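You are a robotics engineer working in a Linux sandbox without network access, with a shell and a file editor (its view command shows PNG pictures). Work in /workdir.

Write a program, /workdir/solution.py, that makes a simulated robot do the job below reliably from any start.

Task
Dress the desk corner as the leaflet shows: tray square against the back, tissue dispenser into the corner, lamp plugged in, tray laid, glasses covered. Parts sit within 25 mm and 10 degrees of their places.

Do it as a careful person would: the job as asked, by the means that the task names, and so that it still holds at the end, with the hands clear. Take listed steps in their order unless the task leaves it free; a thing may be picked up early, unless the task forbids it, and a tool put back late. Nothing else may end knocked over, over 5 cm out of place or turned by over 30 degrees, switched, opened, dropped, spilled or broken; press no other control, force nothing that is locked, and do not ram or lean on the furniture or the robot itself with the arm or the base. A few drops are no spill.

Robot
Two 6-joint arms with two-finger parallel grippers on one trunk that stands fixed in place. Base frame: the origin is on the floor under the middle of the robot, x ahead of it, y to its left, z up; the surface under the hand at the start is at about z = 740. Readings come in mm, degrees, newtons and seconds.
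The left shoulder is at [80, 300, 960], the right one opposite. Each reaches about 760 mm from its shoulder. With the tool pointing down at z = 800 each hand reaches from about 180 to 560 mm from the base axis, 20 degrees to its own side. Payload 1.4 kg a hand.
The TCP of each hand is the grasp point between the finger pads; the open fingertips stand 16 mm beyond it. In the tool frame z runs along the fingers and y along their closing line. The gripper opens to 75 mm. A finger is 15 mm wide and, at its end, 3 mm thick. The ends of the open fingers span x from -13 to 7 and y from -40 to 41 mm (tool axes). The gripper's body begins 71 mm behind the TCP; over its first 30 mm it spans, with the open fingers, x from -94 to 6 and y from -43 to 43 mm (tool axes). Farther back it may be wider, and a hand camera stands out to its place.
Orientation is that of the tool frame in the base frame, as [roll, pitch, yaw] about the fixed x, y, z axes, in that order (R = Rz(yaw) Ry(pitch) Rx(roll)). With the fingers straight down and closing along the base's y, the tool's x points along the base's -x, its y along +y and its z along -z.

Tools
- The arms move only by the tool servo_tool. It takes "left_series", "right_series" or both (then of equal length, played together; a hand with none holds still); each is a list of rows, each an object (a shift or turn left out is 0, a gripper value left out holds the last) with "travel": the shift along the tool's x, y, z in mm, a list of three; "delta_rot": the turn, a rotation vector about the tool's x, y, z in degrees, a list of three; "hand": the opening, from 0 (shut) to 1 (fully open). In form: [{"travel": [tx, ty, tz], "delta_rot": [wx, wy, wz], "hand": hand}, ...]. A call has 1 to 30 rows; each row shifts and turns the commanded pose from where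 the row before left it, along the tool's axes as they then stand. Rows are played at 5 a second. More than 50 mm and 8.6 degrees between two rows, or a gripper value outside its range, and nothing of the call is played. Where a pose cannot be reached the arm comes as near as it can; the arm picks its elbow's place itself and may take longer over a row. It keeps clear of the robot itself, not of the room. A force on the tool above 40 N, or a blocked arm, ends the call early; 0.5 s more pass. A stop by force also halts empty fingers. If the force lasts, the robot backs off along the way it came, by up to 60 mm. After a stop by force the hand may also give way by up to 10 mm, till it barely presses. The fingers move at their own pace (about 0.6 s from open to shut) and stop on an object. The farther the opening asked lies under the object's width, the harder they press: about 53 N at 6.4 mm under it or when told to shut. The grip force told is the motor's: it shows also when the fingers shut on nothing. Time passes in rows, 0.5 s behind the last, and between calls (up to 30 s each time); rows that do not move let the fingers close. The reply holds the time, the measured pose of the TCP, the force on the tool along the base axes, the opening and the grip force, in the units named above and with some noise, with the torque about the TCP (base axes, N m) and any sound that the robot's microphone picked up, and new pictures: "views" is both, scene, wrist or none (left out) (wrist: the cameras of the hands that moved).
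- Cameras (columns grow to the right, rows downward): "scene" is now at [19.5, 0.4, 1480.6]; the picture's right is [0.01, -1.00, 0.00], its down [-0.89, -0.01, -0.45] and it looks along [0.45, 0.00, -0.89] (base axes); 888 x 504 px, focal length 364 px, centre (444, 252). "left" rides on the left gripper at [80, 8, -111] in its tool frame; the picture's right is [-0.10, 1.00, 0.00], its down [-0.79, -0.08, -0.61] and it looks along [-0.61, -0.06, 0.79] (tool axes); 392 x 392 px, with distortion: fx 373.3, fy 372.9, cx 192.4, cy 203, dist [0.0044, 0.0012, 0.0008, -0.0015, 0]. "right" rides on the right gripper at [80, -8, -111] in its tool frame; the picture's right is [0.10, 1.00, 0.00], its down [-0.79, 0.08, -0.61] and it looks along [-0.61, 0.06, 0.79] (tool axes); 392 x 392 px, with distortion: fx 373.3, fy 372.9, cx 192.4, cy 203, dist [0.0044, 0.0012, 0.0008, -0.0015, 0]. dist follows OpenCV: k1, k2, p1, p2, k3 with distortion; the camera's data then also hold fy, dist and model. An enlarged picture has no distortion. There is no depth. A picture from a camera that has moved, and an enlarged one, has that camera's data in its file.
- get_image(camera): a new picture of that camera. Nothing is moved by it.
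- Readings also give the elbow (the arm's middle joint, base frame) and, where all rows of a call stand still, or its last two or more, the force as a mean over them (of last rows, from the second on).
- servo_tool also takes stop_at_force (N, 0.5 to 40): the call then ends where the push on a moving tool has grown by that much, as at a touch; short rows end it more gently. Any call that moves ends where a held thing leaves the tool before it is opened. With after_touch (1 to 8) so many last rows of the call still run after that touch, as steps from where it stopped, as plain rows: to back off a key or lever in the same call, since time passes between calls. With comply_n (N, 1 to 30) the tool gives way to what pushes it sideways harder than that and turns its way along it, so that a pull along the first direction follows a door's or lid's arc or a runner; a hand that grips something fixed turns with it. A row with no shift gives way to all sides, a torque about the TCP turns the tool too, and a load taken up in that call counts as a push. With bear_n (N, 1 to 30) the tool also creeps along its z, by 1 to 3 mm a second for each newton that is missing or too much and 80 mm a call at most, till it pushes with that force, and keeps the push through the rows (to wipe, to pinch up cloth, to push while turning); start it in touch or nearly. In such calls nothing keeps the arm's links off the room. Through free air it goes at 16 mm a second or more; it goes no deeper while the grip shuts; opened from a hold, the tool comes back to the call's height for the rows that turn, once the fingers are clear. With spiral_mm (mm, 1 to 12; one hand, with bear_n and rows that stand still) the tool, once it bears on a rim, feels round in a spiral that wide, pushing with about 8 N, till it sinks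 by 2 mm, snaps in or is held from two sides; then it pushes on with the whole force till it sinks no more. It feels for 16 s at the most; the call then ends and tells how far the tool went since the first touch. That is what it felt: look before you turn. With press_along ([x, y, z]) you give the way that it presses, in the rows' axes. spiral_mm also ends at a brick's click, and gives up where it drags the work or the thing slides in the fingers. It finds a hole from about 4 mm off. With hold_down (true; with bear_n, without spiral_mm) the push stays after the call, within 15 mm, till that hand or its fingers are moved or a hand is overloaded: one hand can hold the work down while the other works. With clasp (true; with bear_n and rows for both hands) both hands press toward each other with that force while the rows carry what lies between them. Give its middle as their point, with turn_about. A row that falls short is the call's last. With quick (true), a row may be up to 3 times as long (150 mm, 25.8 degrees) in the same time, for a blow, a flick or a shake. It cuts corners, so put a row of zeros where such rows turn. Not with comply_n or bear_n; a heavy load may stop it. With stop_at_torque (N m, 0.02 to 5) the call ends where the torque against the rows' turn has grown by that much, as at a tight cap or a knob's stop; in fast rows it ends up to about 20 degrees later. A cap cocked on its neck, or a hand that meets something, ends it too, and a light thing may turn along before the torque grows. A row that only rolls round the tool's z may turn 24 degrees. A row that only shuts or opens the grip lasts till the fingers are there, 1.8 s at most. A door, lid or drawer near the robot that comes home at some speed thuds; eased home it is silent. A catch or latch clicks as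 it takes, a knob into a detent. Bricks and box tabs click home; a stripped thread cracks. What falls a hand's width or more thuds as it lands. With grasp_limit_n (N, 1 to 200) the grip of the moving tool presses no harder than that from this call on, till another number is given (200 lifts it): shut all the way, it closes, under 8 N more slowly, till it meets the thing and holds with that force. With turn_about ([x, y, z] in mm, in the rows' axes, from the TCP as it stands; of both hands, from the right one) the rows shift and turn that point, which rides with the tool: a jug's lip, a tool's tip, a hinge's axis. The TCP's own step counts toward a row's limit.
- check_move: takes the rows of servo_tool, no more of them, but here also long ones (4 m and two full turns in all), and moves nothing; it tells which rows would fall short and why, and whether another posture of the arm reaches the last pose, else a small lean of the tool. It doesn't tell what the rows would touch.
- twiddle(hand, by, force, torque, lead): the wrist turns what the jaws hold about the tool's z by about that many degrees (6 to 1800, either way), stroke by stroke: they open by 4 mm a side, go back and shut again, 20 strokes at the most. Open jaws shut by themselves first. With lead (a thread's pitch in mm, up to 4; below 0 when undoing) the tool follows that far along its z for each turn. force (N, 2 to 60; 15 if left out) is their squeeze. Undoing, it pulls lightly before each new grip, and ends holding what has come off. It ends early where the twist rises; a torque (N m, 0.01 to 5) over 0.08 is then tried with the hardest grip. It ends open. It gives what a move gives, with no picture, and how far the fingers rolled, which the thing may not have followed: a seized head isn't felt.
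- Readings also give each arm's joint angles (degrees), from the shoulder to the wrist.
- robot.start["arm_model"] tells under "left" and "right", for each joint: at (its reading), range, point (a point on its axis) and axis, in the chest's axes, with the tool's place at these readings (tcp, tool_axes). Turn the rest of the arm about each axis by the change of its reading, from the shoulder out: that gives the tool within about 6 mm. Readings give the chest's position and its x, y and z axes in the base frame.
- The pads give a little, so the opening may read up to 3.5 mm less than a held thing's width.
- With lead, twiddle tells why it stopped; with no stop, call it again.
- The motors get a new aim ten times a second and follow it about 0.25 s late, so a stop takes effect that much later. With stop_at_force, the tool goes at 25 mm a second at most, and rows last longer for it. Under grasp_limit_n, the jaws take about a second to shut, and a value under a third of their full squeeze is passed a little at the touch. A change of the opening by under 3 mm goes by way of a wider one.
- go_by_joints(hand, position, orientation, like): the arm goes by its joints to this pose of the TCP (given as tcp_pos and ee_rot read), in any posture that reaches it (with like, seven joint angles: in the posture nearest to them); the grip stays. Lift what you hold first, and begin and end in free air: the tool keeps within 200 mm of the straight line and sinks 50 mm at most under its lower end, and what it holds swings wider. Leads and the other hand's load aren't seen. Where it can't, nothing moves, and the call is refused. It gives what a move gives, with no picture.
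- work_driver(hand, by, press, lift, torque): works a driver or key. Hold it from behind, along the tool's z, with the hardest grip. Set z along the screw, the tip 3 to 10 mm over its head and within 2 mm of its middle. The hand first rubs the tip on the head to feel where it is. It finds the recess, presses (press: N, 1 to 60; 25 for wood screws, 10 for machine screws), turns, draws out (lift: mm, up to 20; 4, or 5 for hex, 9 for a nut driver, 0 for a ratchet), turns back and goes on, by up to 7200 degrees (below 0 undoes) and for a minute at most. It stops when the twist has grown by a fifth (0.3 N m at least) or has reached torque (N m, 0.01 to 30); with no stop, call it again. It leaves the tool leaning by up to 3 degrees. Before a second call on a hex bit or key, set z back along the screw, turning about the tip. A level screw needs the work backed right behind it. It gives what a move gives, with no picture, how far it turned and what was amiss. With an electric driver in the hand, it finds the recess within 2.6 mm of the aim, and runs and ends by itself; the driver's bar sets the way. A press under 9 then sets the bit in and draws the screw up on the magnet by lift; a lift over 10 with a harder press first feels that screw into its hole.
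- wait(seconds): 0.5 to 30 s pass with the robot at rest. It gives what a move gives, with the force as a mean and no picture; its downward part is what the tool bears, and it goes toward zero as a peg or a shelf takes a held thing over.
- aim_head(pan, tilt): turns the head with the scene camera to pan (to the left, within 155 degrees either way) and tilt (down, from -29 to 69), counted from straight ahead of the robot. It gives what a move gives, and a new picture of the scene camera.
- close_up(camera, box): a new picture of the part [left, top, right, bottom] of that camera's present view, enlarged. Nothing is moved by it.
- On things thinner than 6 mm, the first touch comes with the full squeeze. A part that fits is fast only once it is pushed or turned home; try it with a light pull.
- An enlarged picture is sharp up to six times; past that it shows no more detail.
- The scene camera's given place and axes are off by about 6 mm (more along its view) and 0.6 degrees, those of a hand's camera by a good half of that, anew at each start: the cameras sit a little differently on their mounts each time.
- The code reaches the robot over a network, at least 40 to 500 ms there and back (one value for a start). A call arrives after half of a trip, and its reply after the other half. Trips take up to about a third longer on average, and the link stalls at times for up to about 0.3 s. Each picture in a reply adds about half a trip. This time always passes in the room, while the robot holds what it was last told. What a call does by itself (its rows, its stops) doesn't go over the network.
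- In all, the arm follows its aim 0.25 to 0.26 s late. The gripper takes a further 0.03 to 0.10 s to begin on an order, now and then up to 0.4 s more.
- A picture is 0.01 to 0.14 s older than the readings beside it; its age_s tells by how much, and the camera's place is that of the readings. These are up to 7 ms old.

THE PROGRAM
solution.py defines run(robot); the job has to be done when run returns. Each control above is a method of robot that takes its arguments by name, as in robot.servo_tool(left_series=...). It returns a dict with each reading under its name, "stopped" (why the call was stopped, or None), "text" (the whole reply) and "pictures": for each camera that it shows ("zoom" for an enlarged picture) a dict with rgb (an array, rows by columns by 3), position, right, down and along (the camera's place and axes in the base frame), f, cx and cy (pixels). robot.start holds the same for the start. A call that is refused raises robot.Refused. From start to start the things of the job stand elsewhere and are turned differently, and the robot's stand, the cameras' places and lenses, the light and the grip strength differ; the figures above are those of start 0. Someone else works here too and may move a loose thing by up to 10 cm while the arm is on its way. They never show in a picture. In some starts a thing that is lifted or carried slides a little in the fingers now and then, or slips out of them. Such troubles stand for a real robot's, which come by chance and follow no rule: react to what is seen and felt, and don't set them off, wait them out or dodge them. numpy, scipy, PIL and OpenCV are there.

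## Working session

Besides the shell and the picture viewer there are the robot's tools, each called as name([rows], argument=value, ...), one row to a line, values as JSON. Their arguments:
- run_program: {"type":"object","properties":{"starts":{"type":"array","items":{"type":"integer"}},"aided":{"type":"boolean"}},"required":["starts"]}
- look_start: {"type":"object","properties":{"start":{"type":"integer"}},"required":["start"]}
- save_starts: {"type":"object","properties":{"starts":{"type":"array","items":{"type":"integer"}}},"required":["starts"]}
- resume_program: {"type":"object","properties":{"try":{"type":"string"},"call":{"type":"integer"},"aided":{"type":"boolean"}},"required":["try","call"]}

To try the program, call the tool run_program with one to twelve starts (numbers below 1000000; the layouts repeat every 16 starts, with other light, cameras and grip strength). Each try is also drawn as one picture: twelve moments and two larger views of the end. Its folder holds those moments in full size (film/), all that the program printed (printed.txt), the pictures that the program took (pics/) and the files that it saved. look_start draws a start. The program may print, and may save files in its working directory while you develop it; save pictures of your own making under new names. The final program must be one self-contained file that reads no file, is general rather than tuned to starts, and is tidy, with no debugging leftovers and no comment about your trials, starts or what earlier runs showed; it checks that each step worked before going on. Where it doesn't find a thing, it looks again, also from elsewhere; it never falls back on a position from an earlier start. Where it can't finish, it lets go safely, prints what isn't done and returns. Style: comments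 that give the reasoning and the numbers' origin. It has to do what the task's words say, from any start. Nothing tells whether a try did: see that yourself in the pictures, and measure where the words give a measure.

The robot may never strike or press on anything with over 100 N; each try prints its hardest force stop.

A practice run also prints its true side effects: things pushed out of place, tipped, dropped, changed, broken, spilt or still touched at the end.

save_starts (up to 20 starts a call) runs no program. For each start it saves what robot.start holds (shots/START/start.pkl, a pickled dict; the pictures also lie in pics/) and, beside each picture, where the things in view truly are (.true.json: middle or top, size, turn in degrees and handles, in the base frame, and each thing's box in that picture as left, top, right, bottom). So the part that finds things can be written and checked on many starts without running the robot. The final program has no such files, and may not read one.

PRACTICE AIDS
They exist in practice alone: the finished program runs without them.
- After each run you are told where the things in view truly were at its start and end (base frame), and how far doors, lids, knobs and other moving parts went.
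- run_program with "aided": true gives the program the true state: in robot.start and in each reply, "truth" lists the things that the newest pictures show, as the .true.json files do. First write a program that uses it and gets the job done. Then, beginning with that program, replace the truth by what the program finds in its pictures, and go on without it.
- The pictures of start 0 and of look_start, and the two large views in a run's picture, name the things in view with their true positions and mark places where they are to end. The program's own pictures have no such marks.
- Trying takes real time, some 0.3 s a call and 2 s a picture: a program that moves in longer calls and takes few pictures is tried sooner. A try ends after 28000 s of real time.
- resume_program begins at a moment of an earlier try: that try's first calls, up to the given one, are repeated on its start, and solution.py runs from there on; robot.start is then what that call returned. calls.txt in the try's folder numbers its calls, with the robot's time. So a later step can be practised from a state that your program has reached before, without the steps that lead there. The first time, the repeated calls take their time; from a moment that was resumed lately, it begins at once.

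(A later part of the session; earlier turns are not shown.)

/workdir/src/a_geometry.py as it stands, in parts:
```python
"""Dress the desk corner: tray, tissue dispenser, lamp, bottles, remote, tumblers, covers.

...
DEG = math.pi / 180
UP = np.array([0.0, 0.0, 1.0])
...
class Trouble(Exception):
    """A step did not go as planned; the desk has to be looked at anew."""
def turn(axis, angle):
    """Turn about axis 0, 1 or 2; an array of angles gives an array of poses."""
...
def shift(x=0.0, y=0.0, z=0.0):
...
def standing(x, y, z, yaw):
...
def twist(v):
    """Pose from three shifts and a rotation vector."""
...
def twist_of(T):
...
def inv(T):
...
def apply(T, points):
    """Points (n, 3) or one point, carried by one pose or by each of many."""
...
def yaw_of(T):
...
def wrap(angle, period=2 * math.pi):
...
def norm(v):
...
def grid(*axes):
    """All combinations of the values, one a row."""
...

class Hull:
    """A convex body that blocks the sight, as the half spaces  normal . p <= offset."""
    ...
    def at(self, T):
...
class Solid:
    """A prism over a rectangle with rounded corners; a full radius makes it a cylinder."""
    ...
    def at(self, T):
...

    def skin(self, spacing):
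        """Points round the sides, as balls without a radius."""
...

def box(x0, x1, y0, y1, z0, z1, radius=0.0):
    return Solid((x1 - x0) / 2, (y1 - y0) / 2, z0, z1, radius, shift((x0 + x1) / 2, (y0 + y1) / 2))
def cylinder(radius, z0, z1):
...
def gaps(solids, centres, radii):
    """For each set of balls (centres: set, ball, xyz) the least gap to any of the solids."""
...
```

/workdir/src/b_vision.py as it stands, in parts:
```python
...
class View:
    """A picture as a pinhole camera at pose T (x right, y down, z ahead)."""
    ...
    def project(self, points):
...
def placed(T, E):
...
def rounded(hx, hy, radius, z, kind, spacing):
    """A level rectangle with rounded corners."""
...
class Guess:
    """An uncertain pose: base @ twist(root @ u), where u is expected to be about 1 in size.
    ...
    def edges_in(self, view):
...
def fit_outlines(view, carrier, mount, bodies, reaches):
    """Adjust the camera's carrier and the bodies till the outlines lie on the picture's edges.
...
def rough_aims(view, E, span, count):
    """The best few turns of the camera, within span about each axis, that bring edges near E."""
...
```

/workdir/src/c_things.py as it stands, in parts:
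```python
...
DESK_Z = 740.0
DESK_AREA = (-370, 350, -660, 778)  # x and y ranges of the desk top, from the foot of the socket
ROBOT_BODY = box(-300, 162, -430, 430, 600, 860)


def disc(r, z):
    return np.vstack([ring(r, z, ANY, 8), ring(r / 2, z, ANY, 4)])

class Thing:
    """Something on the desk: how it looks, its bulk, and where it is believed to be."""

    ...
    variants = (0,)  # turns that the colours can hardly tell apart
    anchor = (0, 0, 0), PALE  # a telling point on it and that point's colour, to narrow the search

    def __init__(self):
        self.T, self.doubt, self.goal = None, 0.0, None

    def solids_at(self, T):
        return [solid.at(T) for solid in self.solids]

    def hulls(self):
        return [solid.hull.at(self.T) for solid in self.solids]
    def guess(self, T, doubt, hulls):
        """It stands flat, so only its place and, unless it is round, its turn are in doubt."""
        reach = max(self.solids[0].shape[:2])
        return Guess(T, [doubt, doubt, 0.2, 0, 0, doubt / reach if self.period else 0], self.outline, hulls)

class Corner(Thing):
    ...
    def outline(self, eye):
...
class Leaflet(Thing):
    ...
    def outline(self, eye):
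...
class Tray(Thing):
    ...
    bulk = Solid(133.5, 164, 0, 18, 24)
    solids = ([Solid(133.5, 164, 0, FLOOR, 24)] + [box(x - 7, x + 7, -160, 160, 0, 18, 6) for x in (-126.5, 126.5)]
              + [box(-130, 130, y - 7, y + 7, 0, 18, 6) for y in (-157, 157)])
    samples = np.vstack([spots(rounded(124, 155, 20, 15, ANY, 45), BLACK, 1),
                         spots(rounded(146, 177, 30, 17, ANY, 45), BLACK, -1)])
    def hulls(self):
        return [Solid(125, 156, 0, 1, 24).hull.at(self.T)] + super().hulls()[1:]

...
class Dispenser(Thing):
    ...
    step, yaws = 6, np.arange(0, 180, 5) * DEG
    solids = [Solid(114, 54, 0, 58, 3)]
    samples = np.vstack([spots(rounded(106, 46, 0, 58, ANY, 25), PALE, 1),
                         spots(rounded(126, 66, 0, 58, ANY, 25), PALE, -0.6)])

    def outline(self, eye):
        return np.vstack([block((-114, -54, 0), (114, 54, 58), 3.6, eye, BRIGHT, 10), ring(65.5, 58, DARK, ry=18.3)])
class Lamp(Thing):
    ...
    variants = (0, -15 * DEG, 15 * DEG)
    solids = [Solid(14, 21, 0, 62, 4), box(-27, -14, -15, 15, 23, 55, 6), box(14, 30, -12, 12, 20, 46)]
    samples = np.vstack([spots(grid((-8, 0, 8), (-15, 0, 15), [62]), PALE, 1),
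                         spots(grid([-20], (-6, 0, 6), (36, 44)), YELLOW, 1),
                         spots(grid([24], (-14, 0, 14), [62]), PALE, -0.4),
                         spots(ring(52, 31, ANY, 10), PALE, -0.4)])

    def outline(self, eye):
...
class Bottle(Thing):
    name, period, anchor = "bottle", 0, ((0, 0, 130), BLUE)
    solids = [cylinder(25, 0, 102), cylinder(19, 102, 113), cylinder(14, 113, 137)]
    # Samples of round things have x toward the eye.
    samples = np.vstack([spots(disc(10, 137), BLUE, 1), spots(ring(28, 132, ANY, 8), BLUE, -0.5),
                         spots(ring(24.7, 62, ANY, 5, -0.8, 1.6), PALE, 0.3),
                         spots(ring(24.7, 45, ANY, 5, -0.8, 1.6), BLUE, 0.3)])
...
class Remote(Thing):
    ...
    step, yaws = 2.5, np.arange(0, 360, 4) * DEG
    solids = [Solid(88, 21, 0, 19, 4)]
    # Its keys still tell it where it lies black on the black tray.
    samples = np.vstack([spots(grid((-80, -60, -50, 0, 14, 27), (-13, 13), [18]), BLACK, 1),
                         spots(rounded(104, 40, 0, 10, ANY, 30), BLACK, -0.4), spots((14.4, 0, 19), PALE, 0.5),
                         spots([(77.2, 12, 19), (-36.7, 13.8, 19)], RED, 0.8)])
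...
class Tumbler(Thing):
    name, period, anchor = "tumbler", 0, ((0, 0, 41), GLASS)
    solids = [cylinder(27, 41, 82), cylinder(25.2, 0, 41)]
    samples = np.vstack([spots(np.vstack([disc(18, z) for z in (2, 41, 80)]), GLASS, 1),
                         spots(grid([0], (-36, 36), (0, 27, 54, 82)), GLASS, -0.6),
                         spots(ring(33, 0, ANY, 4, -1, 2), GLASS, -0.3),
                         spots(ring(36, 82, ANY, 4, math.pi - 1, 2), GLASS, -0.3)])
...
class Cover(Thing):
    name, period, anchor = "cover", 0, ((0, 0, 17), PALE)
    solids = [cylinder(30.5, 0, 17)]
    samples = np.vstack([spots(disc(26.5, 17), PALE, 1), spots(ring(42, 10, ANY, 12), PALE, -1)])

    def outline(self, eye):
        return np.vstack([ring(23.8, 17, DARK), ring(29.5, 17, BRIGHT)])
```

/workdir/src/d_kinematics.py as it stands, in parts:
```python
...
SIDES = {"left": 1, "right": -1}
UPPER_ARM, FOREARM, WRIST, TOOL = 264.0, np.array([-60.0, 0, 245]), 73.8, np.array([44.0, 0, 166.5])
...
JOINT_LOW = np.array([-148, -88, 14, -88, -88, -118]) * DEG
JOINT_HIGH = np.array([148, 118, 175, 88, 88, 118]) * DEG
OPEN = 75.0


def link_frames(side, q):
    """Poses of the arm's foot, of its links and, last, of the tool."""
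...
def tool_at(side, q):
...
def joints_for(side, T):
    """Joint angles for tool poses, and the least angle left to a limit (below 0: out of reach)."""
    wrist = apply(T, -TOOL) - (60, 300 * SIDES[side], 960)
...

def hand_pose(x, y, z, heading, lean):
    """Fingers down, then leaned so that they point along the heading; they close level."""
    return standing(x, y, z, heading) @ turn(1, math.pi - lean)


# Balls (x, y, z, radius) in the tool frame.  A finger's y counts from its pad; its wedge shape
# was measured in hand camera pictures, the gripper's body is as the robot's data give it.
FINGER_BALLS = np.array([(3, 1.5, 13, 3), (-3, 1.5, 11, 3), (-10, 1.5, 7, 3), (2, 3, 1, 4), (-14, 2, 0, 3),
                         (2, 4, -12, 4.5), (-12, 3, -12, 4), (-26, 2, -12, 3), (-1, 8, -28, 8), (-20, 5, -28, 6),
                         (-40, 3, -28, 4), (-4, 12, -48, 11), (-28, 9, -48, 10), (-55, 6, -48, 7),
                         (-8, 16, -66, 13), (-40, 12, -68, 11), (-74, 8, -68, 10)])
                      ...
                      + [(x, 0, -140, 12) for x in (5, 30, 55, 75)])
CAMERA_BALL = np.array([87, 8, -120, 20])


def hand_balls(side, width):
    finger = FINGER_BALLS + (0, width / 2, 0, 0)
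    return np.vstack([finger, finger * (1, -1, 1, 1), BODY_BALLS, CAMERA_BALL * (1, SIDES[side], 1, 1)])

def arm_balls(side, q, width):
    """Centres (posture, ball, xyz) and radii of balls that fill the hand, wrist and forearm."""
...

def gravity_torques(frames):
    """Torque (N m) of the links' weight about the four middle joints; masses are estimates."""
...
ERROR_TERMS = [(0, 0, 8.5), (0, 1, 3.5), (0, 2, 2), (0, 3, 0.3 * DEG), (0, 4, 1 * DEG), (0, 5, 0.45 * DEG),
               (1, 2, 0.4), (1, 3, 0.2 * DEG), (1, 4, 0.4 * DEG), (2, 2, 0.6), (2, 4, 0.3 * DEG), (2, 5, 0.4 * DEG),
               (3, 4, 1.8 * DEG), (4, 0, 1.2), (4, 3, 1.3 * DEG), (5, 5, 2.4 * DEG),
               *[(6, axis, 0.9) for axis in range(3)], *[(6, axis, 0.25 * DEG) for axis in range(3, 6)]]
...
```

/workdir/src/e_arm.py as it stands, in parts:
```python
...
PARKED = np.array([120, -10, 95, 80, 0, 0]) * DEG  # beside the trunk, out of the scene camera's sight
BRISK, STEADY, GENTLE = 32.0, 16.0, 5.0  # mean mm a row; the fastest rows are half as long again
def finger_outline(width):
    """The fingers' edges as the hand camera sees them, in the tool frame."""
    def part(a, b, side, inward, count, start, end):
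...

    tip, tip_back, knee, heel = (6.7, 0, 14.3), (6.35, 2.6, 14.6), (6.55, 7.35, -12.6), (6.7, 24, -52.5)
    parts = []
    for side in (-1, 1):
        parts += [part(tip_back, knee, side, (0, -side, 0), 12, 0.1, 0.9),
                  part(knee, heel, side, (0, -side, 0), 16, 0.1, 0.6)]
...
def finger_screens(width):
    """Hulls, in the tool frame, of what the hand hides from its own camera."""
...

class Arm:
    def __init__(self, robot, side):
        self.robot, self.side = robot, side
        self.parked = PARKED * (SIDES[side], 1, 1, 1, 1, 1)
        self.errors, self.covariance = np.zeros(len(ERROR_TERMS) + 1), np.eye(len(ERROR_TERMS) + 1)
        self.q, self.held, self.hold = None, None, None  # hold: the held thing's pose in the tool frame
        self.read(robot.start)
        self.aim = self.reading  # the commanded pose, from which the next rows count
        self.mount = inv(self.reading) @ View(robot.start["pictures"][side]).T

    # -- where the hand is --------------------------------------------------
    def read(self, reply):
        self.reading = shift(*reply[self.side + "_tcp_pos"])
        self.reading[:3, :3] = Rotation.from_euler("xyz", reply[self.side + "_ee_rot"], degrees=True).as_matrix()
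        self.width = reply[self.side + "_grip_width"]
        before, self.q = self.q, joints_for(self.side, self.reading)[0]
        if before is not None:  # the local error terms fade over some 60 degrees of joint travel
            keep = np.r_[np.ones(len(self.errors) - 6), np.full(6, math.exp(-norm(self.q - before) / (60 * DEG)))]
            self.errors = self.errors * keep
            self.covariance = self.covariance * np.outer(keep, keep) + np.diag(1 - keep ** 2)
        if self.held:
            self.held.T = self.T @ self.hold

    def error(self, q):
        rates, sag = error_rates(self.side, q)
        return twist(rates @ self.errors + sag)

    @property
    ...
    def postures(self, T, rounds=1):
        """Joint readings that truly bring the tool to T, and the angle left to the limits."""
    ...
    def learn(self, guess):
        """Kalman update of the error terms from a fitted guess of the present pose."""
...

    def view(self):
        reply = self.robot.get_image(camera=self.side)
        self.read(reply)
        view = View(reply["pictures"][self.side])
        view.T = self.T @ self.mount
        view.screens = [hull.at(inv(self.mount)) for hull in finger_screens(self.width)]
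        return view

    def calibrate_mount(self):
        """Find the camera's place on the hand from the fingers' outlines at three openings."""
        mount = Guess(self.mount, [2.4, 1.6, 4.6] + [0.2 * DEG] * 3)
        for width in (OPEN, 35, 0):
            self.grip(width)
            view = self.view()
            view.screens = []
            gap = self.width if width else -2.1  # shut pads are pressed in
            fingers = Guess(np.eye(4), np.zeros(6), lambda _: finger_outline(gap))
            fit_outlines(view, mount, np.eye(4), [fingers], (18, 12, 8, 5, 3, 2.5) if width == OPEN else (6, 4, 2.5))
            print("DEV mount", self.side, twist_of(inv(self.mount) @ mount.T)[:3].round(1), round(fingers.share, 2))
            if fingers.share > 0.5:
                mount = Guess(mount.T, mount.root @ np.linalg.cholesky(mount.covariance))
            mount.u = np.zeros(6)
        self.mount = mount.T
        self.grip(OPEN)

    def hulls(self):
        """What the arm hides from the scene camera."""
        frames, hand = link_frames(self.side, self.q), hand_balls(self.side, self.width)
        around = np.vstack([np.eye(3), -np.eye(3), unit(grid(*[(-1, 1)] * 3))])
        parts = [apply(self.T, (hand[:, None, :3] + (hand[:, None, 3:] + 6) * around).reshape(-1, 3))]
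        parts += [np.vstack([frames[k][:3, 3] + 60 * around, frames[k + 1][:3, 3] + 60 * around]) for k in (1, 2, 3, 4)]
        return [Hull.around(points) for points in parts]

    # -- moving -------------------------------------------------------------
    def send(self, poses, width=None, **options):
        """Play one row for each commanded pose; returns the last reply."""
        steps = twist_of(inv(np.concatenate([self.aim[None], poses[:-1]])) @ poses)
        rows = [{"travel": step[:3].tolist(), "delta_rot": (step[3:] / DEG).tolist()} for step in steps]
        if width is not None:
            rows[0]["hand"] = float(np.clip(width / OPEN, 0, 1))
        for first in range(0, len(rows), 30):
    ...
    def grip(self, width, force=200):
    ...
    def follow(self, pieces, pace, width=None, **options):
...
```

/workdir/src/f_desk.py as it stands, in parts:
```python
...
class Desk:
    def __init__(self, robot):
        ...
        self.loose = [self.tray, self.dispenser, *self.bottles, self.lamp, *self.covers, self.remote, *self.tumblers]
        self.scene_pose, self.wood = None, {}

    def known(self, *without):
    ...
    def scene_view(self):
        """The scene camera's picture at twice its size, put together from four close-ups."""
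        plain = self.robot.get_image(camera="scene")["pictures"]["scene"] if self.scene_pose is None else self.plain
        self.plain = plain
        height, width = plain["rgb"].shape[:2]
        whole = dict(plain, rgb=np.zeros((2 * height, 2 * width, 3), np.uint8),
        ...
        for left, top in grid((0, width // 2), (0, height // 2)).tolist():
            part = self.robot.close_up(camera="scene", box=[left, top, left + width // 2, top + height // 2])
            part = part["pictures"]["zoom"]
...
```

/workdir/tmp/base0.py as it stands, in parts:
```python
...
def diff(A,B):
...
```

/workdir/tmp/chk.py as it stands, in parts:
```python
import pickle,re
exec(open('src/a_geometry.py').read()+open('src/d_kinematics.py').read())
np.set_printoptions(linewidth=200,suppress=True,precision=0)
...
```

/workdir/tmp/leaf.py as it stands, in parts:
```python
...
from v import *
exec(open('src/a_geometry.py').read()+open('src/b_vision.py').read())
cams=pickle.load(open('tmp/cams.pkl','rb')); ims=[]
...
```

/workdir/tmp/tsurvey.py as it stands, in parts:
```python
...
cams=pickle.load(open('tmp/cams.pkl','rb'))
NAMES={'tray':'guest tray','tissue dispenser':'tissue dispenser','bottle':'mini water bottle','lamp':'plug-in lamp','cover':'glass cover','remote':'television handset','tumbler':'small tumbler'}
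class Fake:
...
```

View /workdir/tmp/a.png

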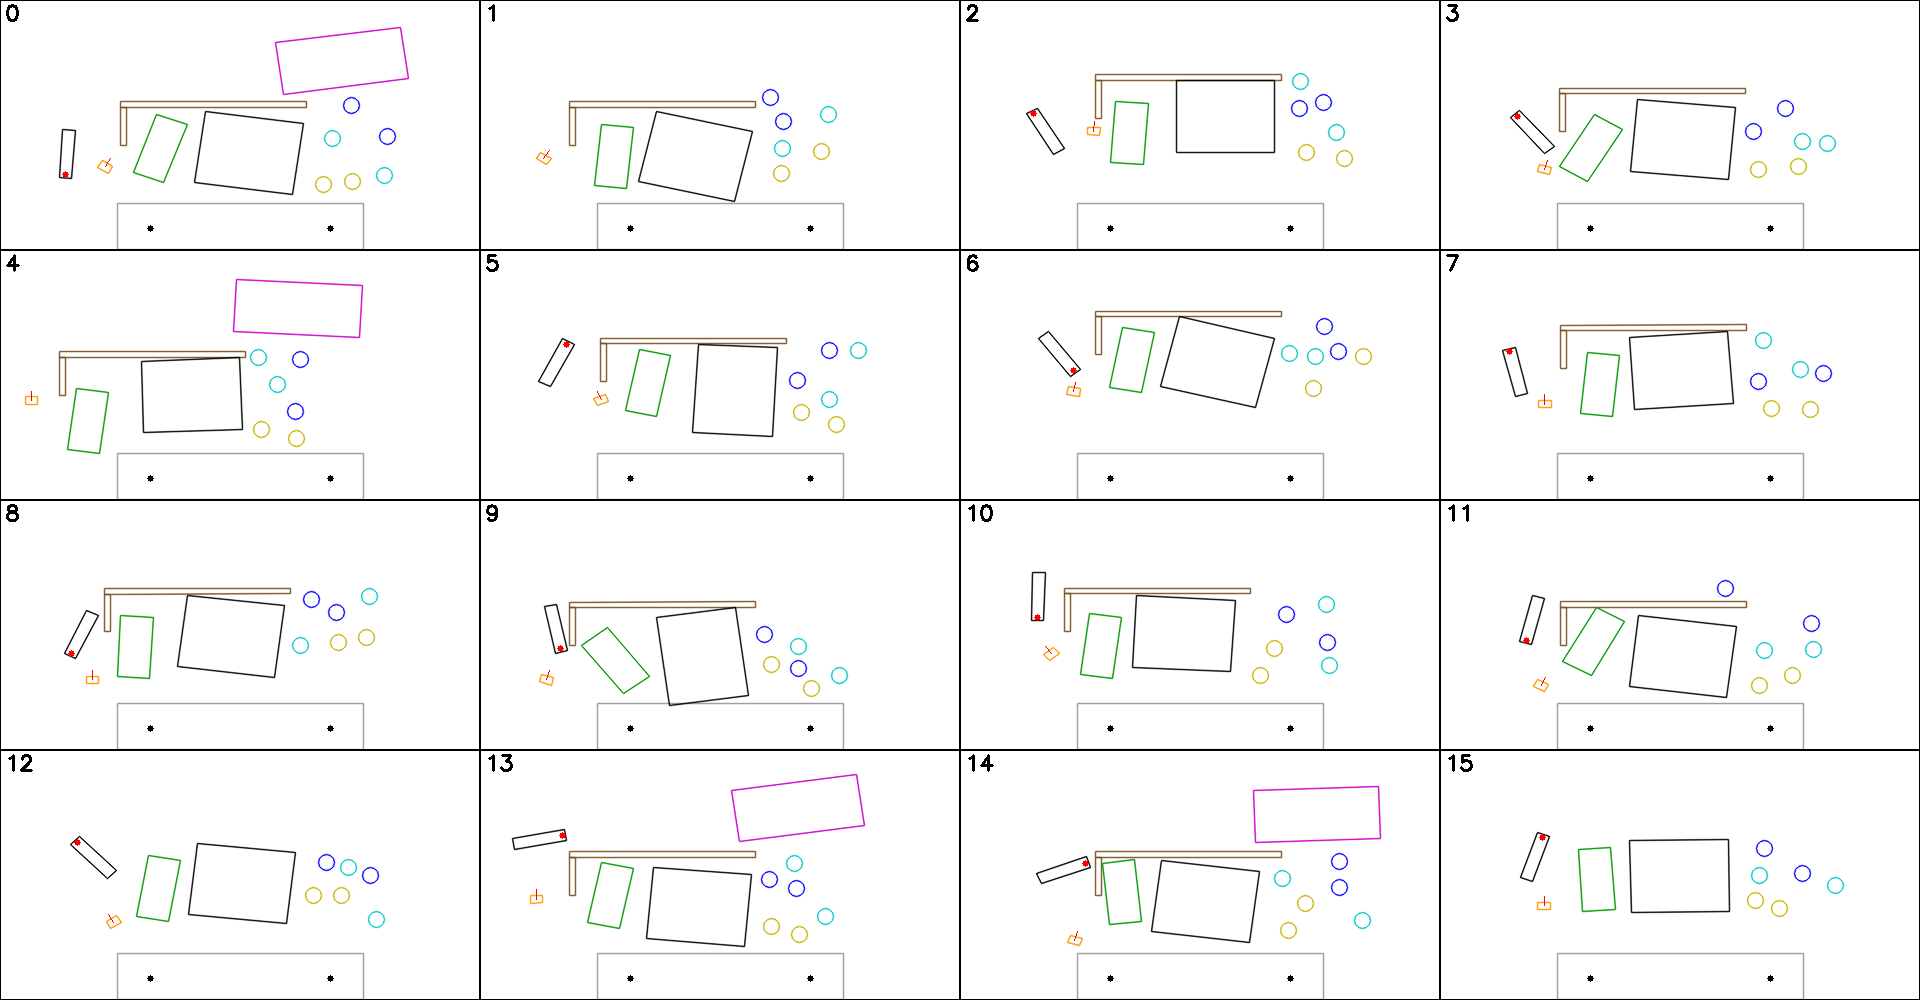

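```bash
cd /workdir && ls runs/007_start9 runs/007_start9/film; cat > tmp/q.py <<'E'
import sys,pickle,glob;sys.path.insert(0,'tmp')
exec(''.join(open(f).read() for f in sorted(glob.glob('src/[a-f]_*.py'))))
np.set_printoptions(linewidth=200,suppress=True,precision=0)
cams=pickle.load(open('tmp/cams.pkl','rb'))
for s in sorted(cams):
    C=cams[s]
    T=[T for n,T in C['things'] if 'tray' in n][0]@turn(2,np.pi/2)
    P=apply(T,rounded(133.5,164,24,0,0,5)[:,:3])
    D=[T for n,T in C['things'] if 'tissue' in n][0]
    Q=apply(D,rounded(114,54,3,0,0,5)[:,:3])
    print(s,C['corner'][:2,3],round(yaw_of(C['corner'])/DEG,1),'tray',T[:2,3],round(wrap(yaw_of(T),np.pi)/DEG),P[:,0].min().round(),P[:,0].max().round(),'disp',D[:2,3],round(wrap(yaw_of(D),np.pi)/DEG),Q[:,0].min().round())
E
python3 tmp/q.py
```

```text
runs/007_start9:
calls.txt
film
film.png
log.pkl
pics
printed.txt
solution.py

runs/007_start9/film:
00_0s.png
01_6s.png
02_12s.png
03_19s.png
04_26s.png
05_34s.png
06_45s.png
07_50s.png
08_57s.png
09_66s.png
10_73s.png
11_73s.png
0 [510. -10.] 0.0 tray [341. -30.] -8 189.0 493.0 disp [357. 266.] -20 233.0
1 [510.  90.] 0.0 tray [329.  82.] -13 167.0 491.0 disp [328. 354.] -6 209.0
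2 [610. -61.] -0.0 tray [475. -83.] 0 341.0 610.0 disp [414. 235.] -4 297.0
3 [560. -10.] 0.0 tray [391.  -9.] -5 246.0 536.0 disp [359. 296.] -31 235.0
4 [510. 190.] 0.0 tray [369. 161.] 2 230.0 508.0 disp [274. 507.] -8 154.0
5 [560. -10.] -0.0 tray [388. -51.] 87 218.0 558.0 disp [415. 240.] -12 293.0
6 [660. -60.] -0.0 tray [491. -58.] -14 327.0 654.0 disp [500. 226.] -11 379.0
7 [610. -10.] 0.0 tray [461.  -4.] 4 318.0 604.0 disp [410. 266.] -6 292.0
8 [560.  40.] 0.1 tray [403.  30.] -7 252.0 554.0 disp [363. 349.] -3 246.0
9 [510.  90.] 0.0 tray [328.  58.] -82 151.0 506.0 disp [312. 349.] 38 190.0
10 [560.  40.] 0.1 tray [412.  54.] -3 270.0 554.0 disp [367. 330.] -8 248.0
11 [510. -10.] 0.0 tray [327.  -9.] -7 176.0 478.0 disp [384. 288.] -29 259.0
13 [510.  90.] 0.0 tray [327.  69.] -5 182.0 472.0 disp [368. 365.] -12 246.0
14 [510. -60.] 0.0 tray [347. -18.] -7 198.0 496.0 disp [381. 260.] 6 263.0
```

View /workdir/runs/007_start9/film.png

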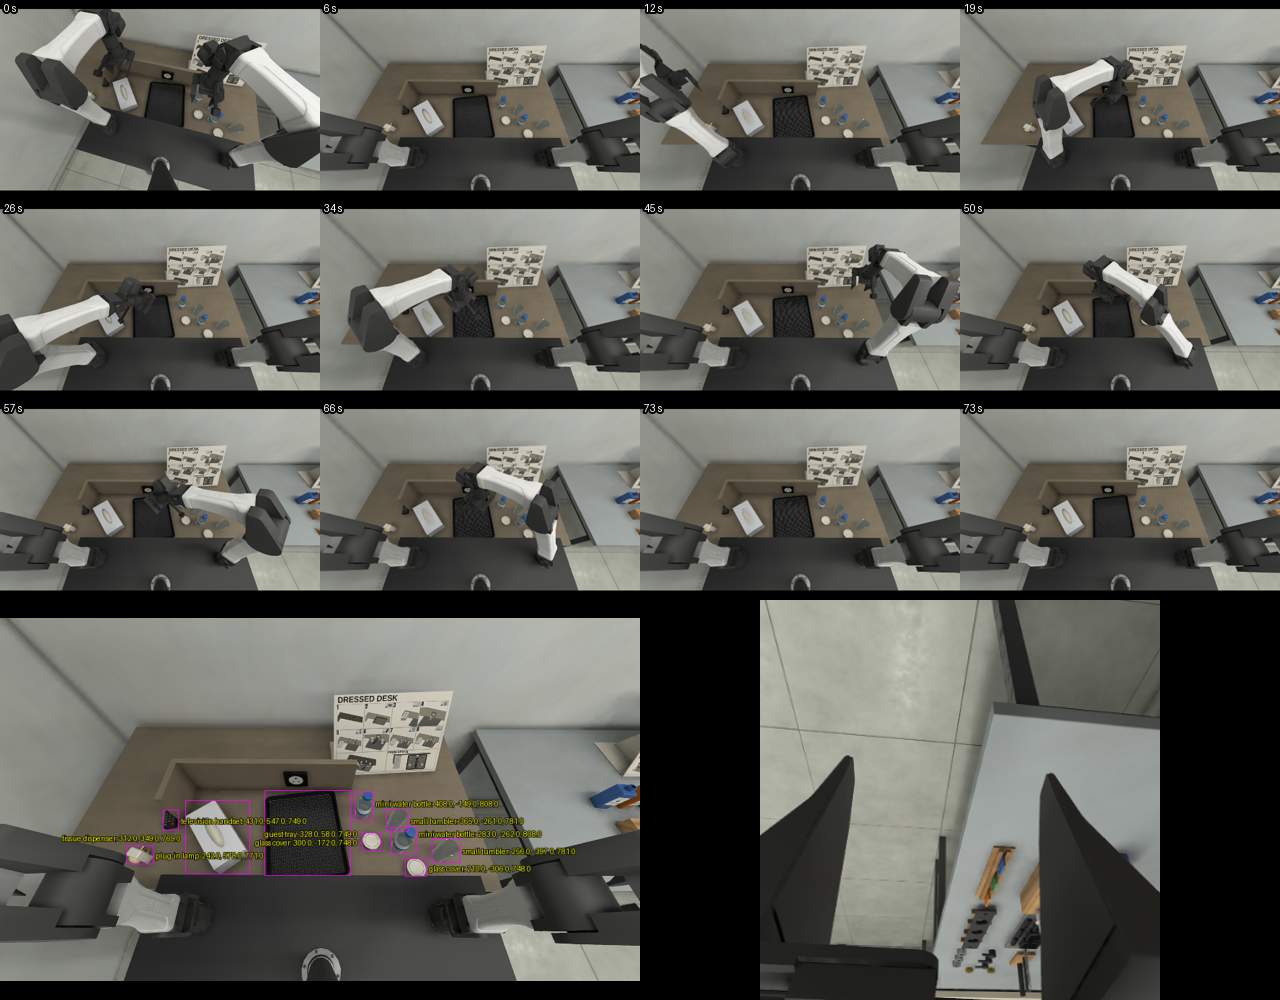

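```bash
cd /workdir && cat > tmp/e1.py <<'E'
import sys;sys.path.insert(0,'tmp')
from ed import *
p='src/e_arm.py'
sub(p,'''    tip, tip_back, knee, heel = (6.7, 0, 14.3), (6.35, 2.6, 14.6), (6.55, 7.35, -12.6), (6.7, 24, -52.5)''',
'''    tip, knee, heel = (6.35, 2.6, 14.6), (6.55, 7.35, -12.6), (6.7, 24, -52.5)''',
'part(tip_back, knee','part(tip, knee')
cut(p,'class Arm:','    def error(self, q):','''class Arm:
    def __init__(self, robot, side):
        self.robot, self.side = robot, side
        self.parked = PARKED * (SIDES[side], 1, 1, 1, 1, 1)
        self.errors, self.covariance = np.zeros(len(ERROR_TERMS) + 1), np.eye(len(ERROR_TERMS) + 1)
        self.held, self.hold, self.grasp = None, None, None  # hold: the held thing's pose in the tool frame
        self.q, self.mount, self.given_mount = None, None, None  # mounts: the camera in the tool frame
        self.read(robot.start)
        self.aim = self.reading  # the commanded pose, from which the next rows count

    # -- where the hand is --------------------------------------------------
    def read(self, reply):
        T = shift(*reply[self.side + "_tcp_pos"])
        T[:3, :3] = Rotation.from_euler("xyz", reply[self.side + "_ee_rot"], degrees=True).as_matrix()
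        self.width = reply[self.side + "_grip_width"]
        self.moved_to(T)

    def moved_to(self, reading):
        before, self.reading, self.q = self.q, reading, joints_for(self.side, reading)[0]
        if before is not None:  # the local error terms fade over some 60 degrees of joint travel
            keep = np.r_[np.ones(len(self.errors) - 6), np.full(6, math.exp(-norm(self.q - before) / (60 * DEG)))]
            self.errors = self.errors * keep
            self.covariance = self.covariance * np.outer(keep, keep) + np.diag(1 - keep ** 2)
        if self.held:
            self.held.T = self.T @ self.hold

''')
cut(p,'    def view(self):','    def calibrate_mount','''    def view(self):
        view = View(self.robot.get_image(camera=self.side)["pictures"][self.side])
        if self.mount is None:
            self.read(self.robot.wait(seconds=0.5))
            self.mount = self.given_mount = inv(self.reading) @ view.T
        self.moved_to(view.T @ inv(self.given_mount))  # a picture's pose stands for a fresh reading
        view.T = self.T @ self.mount
        view.screens = [hull.at(inv(self.mount)) for hull in finger_screens(self.width)]
        return view

''')
cut(p,'    def calibrate_mount','    def hulls(self):','''    def calibrate_mount(self):
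        """Find the camera's place on the hand from the fingers' outlines at three openings."""
        root = np.diag([2.4, 1.6, 4.6] + [0.2 * DEG] * 3)  # the mounts' scatter, in the camera's axes
        for width in (OPEN, 35, 0):
            self.grip(width)
            view = self.view()
            view.screens = []
            gap = self.width if width else -2.1  # shut pads are pressed in
            mount, fingers = Guess(self.mount, root), Guess(np.eye(4), np.zeros(6), lambda _: finger_outline(gap))
            fit_outlines(view, mount, np.eye(4), [fingers], (18, 12, 8, 5, 3, 2.5))
            print("DEV mount", self.side, twist_of(inv(self.given_mount) @ mount.T)[:3].round(1), round(fingers.share, 2))
            if fingers.share > 0.5:
                self.mount, root = mount.T, root @ np.linalg.cholesky(mount.covariance)
        self.grip(OPEN)

    def clearance(self, q, width, solids):
        """For each posture, the least gap from the arm and its load to the solids and to the robot."""
        frames = link_frames(self.side, q)
        tool, hand = frames[6] @ self.error(q), hand_balls(self.side, width)
        links = np.concatenate([apply(frames[4], [(0, 0, 0), (0, 0, -WRIST / 2)]),
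                                apply(frames[3], [(0, 0, z) for z in range(0, -250, -50)])], 1)
        centres, radii = np.concatenate([apply(tool, hand[:, :3]), links], 1), np.r_[hand[:, 3], np.full(7, 42)]
        # The fingers have to come near the desk top, the rest should not.
        above = (centres[..., 2] - radii)[:, 2 * len(FINGER_BALLS):].min(1) - DESK_Z - Tray.FLOOR
        # The servo keeps the hand off the robot by its readings, so both poses have to be clear.
        found = [above, gaps(solids + ROBOT_PARTS[self.side], centres, radii),
                 gaps([ROBOT_BODY], apply(frames[6], hand[:, :3]), hand[:, 3]) - 2]
        if self.held:
            found.append(gaps(solids + ROBOT_PARTS[self.side], apply(tool @ self.hold, self.held.skin), 0))
        return np.min(found, axis=0)

''')
p='src/d_kinematics.py'
cut(p,'def arm_balls(','def gravity_torques','')
sub(p,'''CAMERA_BALL = np.array([87, 8, -120, 20])
''','''CAMERA_BALL = np.array([87, 8, -120, 20])
# What each arm has to avoid of the robot: its body, the head's pole and the other arm's foot.
ROBOT_PARTS = {side: [ROBOT_BODY, box(-90, 30, -50, 50, 860, 1550, 40),
                      box(-20, 140, -300 * sign - 80, -300 * sign + 80, 860, 1300, 60)] for side, sign in SIDES.items()}
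''')
p='src/a_geometry.py'
cut(p,'    def skin(self, spacing):','def box(','''    def skin(self):
        """Points round its sides, close enough that no board or rim fits between them."""
        hx, hy, z0, z1, radius = self.shape
        rim = rounded(hx, hy, radius, 0, ANY, 18)[:, :3]
        return apply(self.T, np.vstack([rim + z * UP for z in np.linspace(z0, z1, int((z1 - z0) / 50) + 2)]))


''')
sub(p,'''class Hull:''','''def hand_pose(x, y, z, heading, lean):
    """Fingers down, then leaned so that they point along the heading; they close level."""
    return standing(x, y, z, heading) @ turn(1, math.pi - lean)


class Hull:''')
cut('src/d_kinematics.py','def hand_pose(','# Balls (x, y','')
sub('src/d_kinematics.py','''JOINT_HIGH = np.array([148, 118, 175, 88, 88, 118]) * DEG
OPEN = 75.0
''','''JOINT_HIGH = np.array([148, 118, 175, 88, 88, 118]) * DEG
''')
p='src/c_things.py'
sub(p,'''class Thing:
''','''class Grasp:
    """A way to hold a thing: the tool's pose in the thing's frame, and what the fingers do."""

    def __init__(self, point, heading, lean, size, opening, penalty=0.0):
        # The pads' middle lies 8 mm beyond the TCP, and their lowest corner this far under it:
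        lowest = 7.5 * math.cos(lean * DEG) + 6 * math.sin(lean * DEG)
        x, y, z = point
        self.T = hand_pose(x, y, max(z, lowest + 2.5), heading * DEG, lean * DEG) @ shift(-1, 0, -8)
        self.size, self.opening = size, opening  # the opening that it holds at, and that it comes with
        self.penalty = penalty + (lean / 60) ** 2


class Thing:
''','''ROBOT_BODY = box(-300, 162, -430, 430, 600, 860)
''','''ROBOT_BODY = box(-300, 162, -430, 430, 600, 860)
OPEN = 75.0
LEANS = (0, 12, 24, 36, 46)  # beyond this the hand camera comes down to the fingertips' height
''','''    anchor = (0, 0, 0), PALE  # a telling point on it and that point's colour, to narrow the search

    def __init__(self):
        self.T, self.doubt, self.goal = None, 0.0, None
''','''    anchor = (0, 0, 0), PALE  # a telling point on it and that point's colour, to narrow the search
    squeeze = 30  # newtons

    def __init__(self):
        self.T, self.doubt = None, 0.0
        self.skin = np.vstack([solid.skin() for solid in self.solids])
''','''        reach = max(self.solids[0].shape[:2])
''','''        reach = norm(self.skin[:, :2]).max()
''','''    solids = ([Solid(133.5, 164, 0, FLOOR, 24)] + [box(x - 7, x + 7, -160, 160, 0, 18, 6) for x in (-126.5, 126.5)]
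              + [box(-130, 130, y - 7, y + 7, 0, 18, 6) for y in (-157, 157)])
''','''    solids = ([box(x - 7, x + 7, -156, 156, 0, 18, 6) for x in (-126.5, 126.5)]
              + [box(-126, 126, y - 7, y + 7, 0, 18, 6) for y in (-157, 157)])
    # Too large to lift by one rim, it is slid by it.  From a rim's middle it slews least.
    squeeze = 200
    grasps = [Grasp(apply(turn(2, side * 90 * DEG), ((127, 157.5)[side % 2], along, 12)), side * 90 + heading, lean,
                    11.5, 36, (along / 90) ** 2)
              for side in range(4) for along in (0, -45, 45, -90, 90) for heading in (-90, 90) for lean in LEANS[:4]]
''','super().hulls()[1:]','super().hulls()',
'''    solids = [Solid(114, 54, 0, 58, 3)]
''','''    solids = [Solid(114, 54, 0, 58, 3)]
    # Too wide for the jaws, it is held by spreading the fingertips in its slot, above the tissues.
    squeeze = 200
    grasps = [Grasp((0, 0, 57.5), heading, lean, 25.6, 0) for heading in (0, 180) for lean in LEANS[:4]]
''','''box(14, 30, -12, 12, 20, 46)]
''','''box(14, 30, -12, 12, 20, 46)]
    # Held in line with its pins, so that plugging doesn't twist it in the fingers.
    squeeze = 200
    grasps = ([Grasp((0, 0, 42), heading, lean, 42, 62) for heading in (0, 180) for lean in LEANS[:4]]
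              + [Grasp((0, 0, 32), 0, lean, 42, 62) for lean in (46, 52)])
''','''cylinder(14, 113, 137)]
''','''cylinder(14, 113, 137)]
    grasps = ([Grasp((0, 0, 82), 0, lean, 49, OPEN) for lean in LEANS + (56,)]
              + [Grasp((0, 0, 128), 0, lean, 27.6, 55, 1.5) for lean in LEANS + (56,)])
''','''    solids = [Solid(88, 21, 0, 19, 4)]
''','''    solids = [Solid(88, 21, 0, 19, 4)]
    grasps = [Grasp((x, 0, 0), heading, lean, 42, opening, (x / 45) ** 2 + (opening < 60))
              for x in (0, -30, 30, -60, 60) for heading in (0, 180) for lean in LEANS for opening in (62, 52)]
''','''cylinder(25.2, 0, 41)]
''','''cylinder(25.2, 0, 41)]
    squeeze = 15
    grasps = [Grasp((0, 0, 58), 0, lean, 52, OPEN) for lean in LEANS + (56,)]
''','''    solids = [cylinder(30.5, 0, 17)]
''','''    solids = [cylinder(30.5, 0, 17)]
    squeeze = 5  # it is only paper
    grasps = [Grasp((0, 0, 0), 0, lean, 60, OPEN) for lean in LEANS]
''')
p='src/f_desk.py'
sub(p,'''        self.scene_pose, self.wood = None, {}
''','''        self.plain, self.given_scene_pose, self.scene_pose, self.wood = None, None, None, {}
''','''        plain = self.robot.get_image(camera="scene")["pictures"]["scene"] if self.scene_pose is None else self.plain
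        self.plain = plain
''','''        plain = self.plain = self.plain or self.robot.get_image(camera="scene")["pictures"]["scene"]
''')
open(p,'a').write('''
    def glance(self, arm):
        """Look with the hand camera, which corrects the hand's pose and the things in sight.

        Returns the view and a sighting for each thing that should show in it.
        """
        view = arm.view()
        self.find_wood(view, arm.side)
        sightings = {arm.held: self.look_at_load(view, arm)} if arm.held else {}

        def fresh(things):
            return [thing.guess(thing.T, max(thing.doubt, 0.5), self.hulls(thing)) for thing in things]

        things = self.known(arm.held, self.leaflet)
        parts = [guess.edges_in(view) for guess in fresh(things)]
        things, E = [thing for thing, part in zip(things, parts) if len(part) > 5], np.vstack(parts)
        if not things:
            return view, sightings
        # How far off the edges may show, as an angle: from the hand's turns and from its shifts.
        root = arm.guess().root
        spread = norm(root[3:]).max() + norm(root[:3]).max() / np.median(norm(E[:, :3] - view.eye))
        reach = np.clip(2 * spread * view.f, 6, 16)
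        starts = [view.T] + (rough_aims(view, E, min(2 * spread, 8 * DEG), 3) if spread > 1.3 * DEG else [])
        fits = []
        for start in starts:
            hand, guesses = arm.guess(), fresh(things)
            hand.u = np.linalg.solve(hand.root, twist_of(inv(hand.base) @ start @ inv(arm.mount)))
            agreed = fit_outlines(view, hand, arm.mount, guesses, (reach, 0.8 * reach, 0.5 * reach + 1, 4, 3, 2.5))
            fits.append((agreed - hand.u @ hand.u, hand, guesses))
        _, hand, guesses = max(fits, key=lambda fit: fit[0])
        view.T = hand.T @ arm.mount
        self.last_hand = hand  # DEV
        if hand.share > 0.45 and hand.seen > 20:
            arm.learn(hand)
        for thing, guess in zip(things, guesses):
            sightings[thing] = Sighting(view, thing, guess)
            if sightings[thing].holds and thing is not self.corner:
                thing.T, thing.doubt = guess.T, 1.0
        return view, sightings

    def look_at_load(self, view, arm):
        """See how the held thing lies: it can slide along the pads and swing about their line."""
        if arm.held is self.tray:
            root = arm.held.guess(arm.held.T, 1, ()).root
        root = np.diag([2, 0.5, 2, 0.5 * DEG, 3 * DEG, 0.7 * DEG])
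        pinch = arm.T @ shift(1, 0, 8)
        to_thing = inv(arm.held.T) @ pinch
        guess = Guess(pinch, root, lambda eye: placed(inv(to_thing), arm.held.outline(apply(to_thing, eye))))
        fit_outlines(view, Guess(view.T, np.zeros(6)), np.eye(4), [guess], (16, 11, 7, 4, 3, 2.5))
        T = guess.T @ inv(to_thing)
        result = Guess(T, np.zeros(6), arm.held.outline)
        result.seen, result.share = guess.seen, guess.share
        if guess.share > 0.5:
            arm.hold, arm.held.T = inv(arm.T) @ T, T
        return Sighting(view, arm.held, result)
''')
E
python3 tmp/e1.py
cat > src/g_plan.py <<'E'


# ---------------------------------------------------------------------------
# Planning
# ---------------------------------------------------------------------------
def polar(side, T):
    """A pose as the arm finds it natural: azimuth, radius, height, the hand's turn and its lean."""
    x, y, z = T[:3, 3] - (60, 300 * SIDES[side], 0)
    azimuth, heading = math.atan2(y, x), math.atan2(-T[0, 1], T[1, 1])
    lean = math.atan2(T[0, 2] * math.cos(heading) + T[1, 2] * math.sin(heading), -T[2, 2])
    return np.array([azimuth, math.hypot(x, y), z, wrap(heading - azimuth), lean])


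def from_polar(side, c):
    azimuth, radius, z, turned, lean = np.moveaxis(c, -1, 0)
    return hand_pose(60 + radius * np.cos(azimuth), 300 * SIDES[side] + radius * np.sin(azimuth), z,
                     azimuth + turned, lean)


def shortfall(value, wanted, scale):
    """A cost that grows with the square of what a value lacks."""
    return (np.maximum(wanted - value, 0) / scale) ** 2


def plan_route(arm, goal, solids):
    """Postures along a smooth arch from here to the goal: clear of everything, yet no higher than needed."""
    ends = np.array([polar(arm.side, arm.T), polar(arm.side, goal)])
    t, k = np.linspace(0, 1, 41)[:, None], np.arange(6)
    bezier = np.array([1, 5, 10, 10, 5, 1]) * t ** k * (1 - t) ** (5 - k)
    # Near its ends a route may be as tight as they are.
    q, slack = arm.postures(from_polar(arm.side, ends))
    gap = arm.clearance(q, arm.width, solids)
    least_gap = np.minimum(14, np.minimum(gap[0] - 2 + 80 * t[:, 0], gap[1] - 2 + 80 * (1 - t[:, 0])))
    least_slack = min(slack.min() - 0.5 * DEG, 2 * DEG)

    def judge(controls):
        curves = bezier @ controls
        poses = from_polar(arm.side, curves)
        q, slack = arm.postures(poses)
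        gap = arm.clearance(q.reshape(-1, 6), arm.width, solids).reshape(slack.shape)
        steps = np.abs(np.diff(q, axis=1)).max(-1)
        faults = (np.maximum(least_gap - gap, 0).sum(1) + np.maximum(least_slack - slack, 0).sum(1) / DEG
                  + np.maximum(steps - 25 * DEG, 0).sum(1) / DEG)
        cost = 3 * shortfall(gap, 32, 6).mean(1) + shortfall(slack, 8 * DEG, 3 * DEG).mean(1) + steps.sum(1)
        if arm.held:  # a load is best kept low and upright
            cost += curves[..., 2].mean(1) / 40 + np.abs(curves[..., 4] - ends[1, 4]).mean(1) / (10 * DEG)
        return cost + 100 * (faults > 0) + faults, faults

    controls = []
    for rise, back in grid((0, 40, 90, 150, 220), (-40, 0, 70, 150)):
        inner = ends - (0, back, 0, 0, 0)
        inner[:, 2] = ends[:, 2].max() + rise
        controls.append([ends[0], inner[0], inner[0], inner[1], inner[1], ends[1]])
    controls, random = np.array(controls), np.random.default_rng(0)
    for _ in range(25):  # if no plain arch is clear, the best ones are bent at random
        cost, faults = judge(controls)
        order = cost.argsort()
        if faults[order[0]] == 0:
            poses = from_polar(arm.side, bezier @ controls[order[0]])
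            # The ends may lie a little off the poses that polar coordinates can tell.
            misses = twist_of(inv(poses[[0, -1]]) @ [arm.T, goal])
            return arm.postures(poses @ twist((1 - t) * misses[0] + t * misses[1]), 2)[0]
        controls = controls[order[np.arange(30) % 3]]
        controls[3:, 1:-1] += random.normal(size=(27, 4, 5)) * (0.2, 50, 50, 0.25, 0.15) * random.random((27, 1, 1))
        controls[:, :, 2] = np.maximum(controls[:, :, 2], ends[:, 2].min())
    raise Trouble(f"no clear way for the {arm.side} arm")
E
cat > tmp/build.py <<'E'
import sys,glob
src=''.join(open(f).read() for f in sorted(glob.glob('/workdir/src/[a-z]_*.py')))
for extra in sys.argv[1:]: src+='\n'+open(extra).read()
open('/workdir/solution.py','w').write(src)
compile(src,'solution.py','exec')
E
cat > tmp/dev.py <<'E'
# ---- dev harness
import pickle as _pk, time as _tm, os as _os, traceback as _tb
np.set_printoptions(linewidth=200,suppress=True,precision=1)
_NAMES={'tray':'guest tray','tissue dispenser':'tissue dispenser','bottle':'mini water bottle','lamp':'plug-in lamp','cover':'glass cover','remote':'television handset','tumbler':'small tumbler'}
_S={'n':0,'truth':[], 'calls':0}
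_LOG=open('dev.txt','w')
def dlog(*a): print(*a,file=_LOG,flush=True)
_print=print
def print(*a,**k):
    if 'file' in k: return _print(*a,**k)
    dlog('#%d'%_S['calls'],*a)
    if not str(a[0]).startswith('DEV'): _print(*a,**k)
class _Spy:
    def __init__(s,r): s._r=r; s.start=r.start; s.Refused=r.Refused
    def __getattr__(s,name):
        f=getattr(s._r,name)
        def g(**k):
            _S['calls']+=1
            r=f(**k)
            if r.get('truth'): _S['truth']=r['truth']
            _S['reply']=r
            if r.get('stopped') or 'bear_n' in k or 'sound' in r.get('text','').lower() or 'out of reach' in r.get('text',''):
                dlog('#%d'%_S['calls'],'REPLY',name,r.get('stopped'),'|'.join(l for l in r['text'].splitlines() if not l.startswith(('left_','right_','chest','head','time')))[:600])
            return r
        return g
def _terr(t):
    tr=[x for x in _S['truth'] if x['name']==_NAMES.get(t.name)]
    if not tr or t.T is None: return ''
    mid=apply(t.T,(1.6 if t.name=='lamp' else 0,0,(t.skin[:,2].max())/2))
    x=min(tr,key=lambda x:norm(np.array(x['centre'])-mid))
    s='(%.0f,%.0f,%.0f'%tuple(mid-x['centre'])
    if t.period: s+=',%.0fd'%(wrap(yaw_of(t.T)-(x['yaw']+(0 if t.name.startswith('tis') else 90))*DEG,t.period)/DEG)
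    return s+(' tilt%d'%x['tilt'] if x.get('tilt') else '')+')'
def _draw(v,desk,things,k=1):
    im=cv2.resize(v.rgb,None,fx=k,fy=k,interpolation=cv2.INTER_CUBIC)
    for t in things:
        if t.T is None: continue
        for u in (v.project(t.guess(t.T,1,desk.hulls(t)).edges_in(v)[:,:3])+.5)*k-.5: cv2.circle(im,(int(u[0]*16),int(u[1]*16)),16,(255,0,0),-1,cv2.LINE_AA,4)
    return im
def _state(desk): return [(t.name,None if t.T is None else t.T.copy(),t.doubt) for t in [desk.corner,desk.leaflet]+desk.loose]
def _armstate(arm,desk): return dict({k:getattr(arm,k) for k in('side','errors','covariance','hold','q','mount','given_mount','reading','width','aim')},held=desk.loose.index(arm.held) if arm.held else None,grasp=arm.held.grasps.index(arm.grasp) if arm.held else None)
_g=Desk.glance
def _glance(self,arm,*a,**k):
    n=_S['n']=_S['n']+1; before=_state(self); ab=_armstate(arm,self); T0=arm.T; self.last_hand=None
    view,S=_g(self,arm,*a,**k); h=self.last_hand; d=twist_of(inv(T0)@arm.T)
    _pk.dump(dict(pic=_S['reply'].get('pictures',{}).get(arm.side),state=before,after=_state(self),arm=ab,truth=_S['truth'],wood=dict(self.wood)),open('g%03d.pkl'%n,'wb'))
    cv2.imwrite('g%03d.jpg'%n,_draw(view,self,self.known(),1.5)[...,::-1])
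    dlog('#%d'%_S['calls'],'g%03d'%n,arm.side[0],arm.T[:3,3].round(),'d',d[:3],d[3:]/DEG,'n%d sh%.2f u%.1f'%(h.seen,h.share,norm(h.u)) if h else '',*['%s%s:%.1f/%.1f/%.1f%s'%('*' if t is arm.held else '',t.name[:3],s.colour,s.guess.share,s.visible,_terr(t) if s.holds else 'X'+_terr(t)) for t,s in S.items() if s.visible>.3 or t is arm.held])
    return view,S
Desk.glance=_glance
_s=Desk.survey
def _survey(self,*a,**k):
    n=_S['n']=_S['n']+1; before=_state(self); tr=[]; oc=self.robot.close_up
    def cu(**k):
        r=oc(**k); tr.extend(r.get('truth') or []); return r
    self.robot.__dict__['close_up']=cu
    try: view=_s(self,*a,**k)
    finally: del self.robot.__dict__['close_up']
    _S['truth']=tr
    _pk.dump(dict(rgb=view.rgb,f=view.f,centre=view.centre,T=view.T,state=before,after=_state(self),truth=tr,wood=dict(self.wood)),open('s%03d.pkl'%n,'wb'))
    cv2.imwrite('s%03d.jpg'%n,_draw(view,self,self.known())[100:850,100:1676,::-1])
    dlog('#%d'%_S['calls'],'s%03d'%n,*['%s%s'%(t.name[:3],'MISSING' if t.T is None else _terr(t) or '-') for t in self.loose])
    return view
Desk.survey=_survey
if 'run' in globals():
    _run=run
    def run(robot):
        t=_tm.process_time()
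        try: _run(_Spy(robot))
        except Exception: print(_tb.format_exc()[-1500:])
        print('calls',_S['calls'],'cpu %.0f'%(_tm.process_time()-t))
E
cat > tmp/t1.py <<'E'
def run(robot):
    desk=Desk(robot); arms=[Arm(robot,s) for s in SIDES]
    for arm in arms:
        if arm.T[2,3]<1000: arm.reach(shift(0,0,1020-arm.T[2,3])@arm.T)
        arm.reset_aim(arm.parked)
    robot.aim_head(pan=0,tilt=60)
    for arm in arms: arm.calibrate_mount()
    desk.survey()
    for arm in arms:
        s=SIDES[arm.side]
        for c in [(-20*s*DEG,260,1010,0,-5*DEG),(35*s*DEG,300,1000,0,0),(-45*s*DEG,380,990,30*s*DEG,10*DEG)]+([(10*DEG,380,940,-110*DEG,30*DEG),(-20*DEG,400,900,-110*DEG,40*DEG)] if s>0 else []):
            T=from_polar(arm.side,np.array(c))
            try: arm.follow([plan_route(arm,T,desk.solids())],BRISK)
            except Trouble as e: print(e); continue
            print('DEV miss',twist_of(inv(T)@arm.T)*[1,1,1,57,57,57])
            arm.settle(T,0.5)
            print('DEV miss',twist_of(inv(T)@arm.T)*[1,1,1,57,57,57])
            v,S=desk.glance(arm); desk.seek_missing(v,3)
        arm.follow([plan_route(arm,tool_at(arm.side,arm.parked)@arm.error(arm.parked),desk.solids())],BRISK); arm.reset_aim(arm.parked)
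    desk.survey()
E
python3 tmp/build.py tmp/t1.py tmp/dev.py && cd tmp && python3 -c "exec(open('../solution.py').read())"
```

```text
(no output)
```

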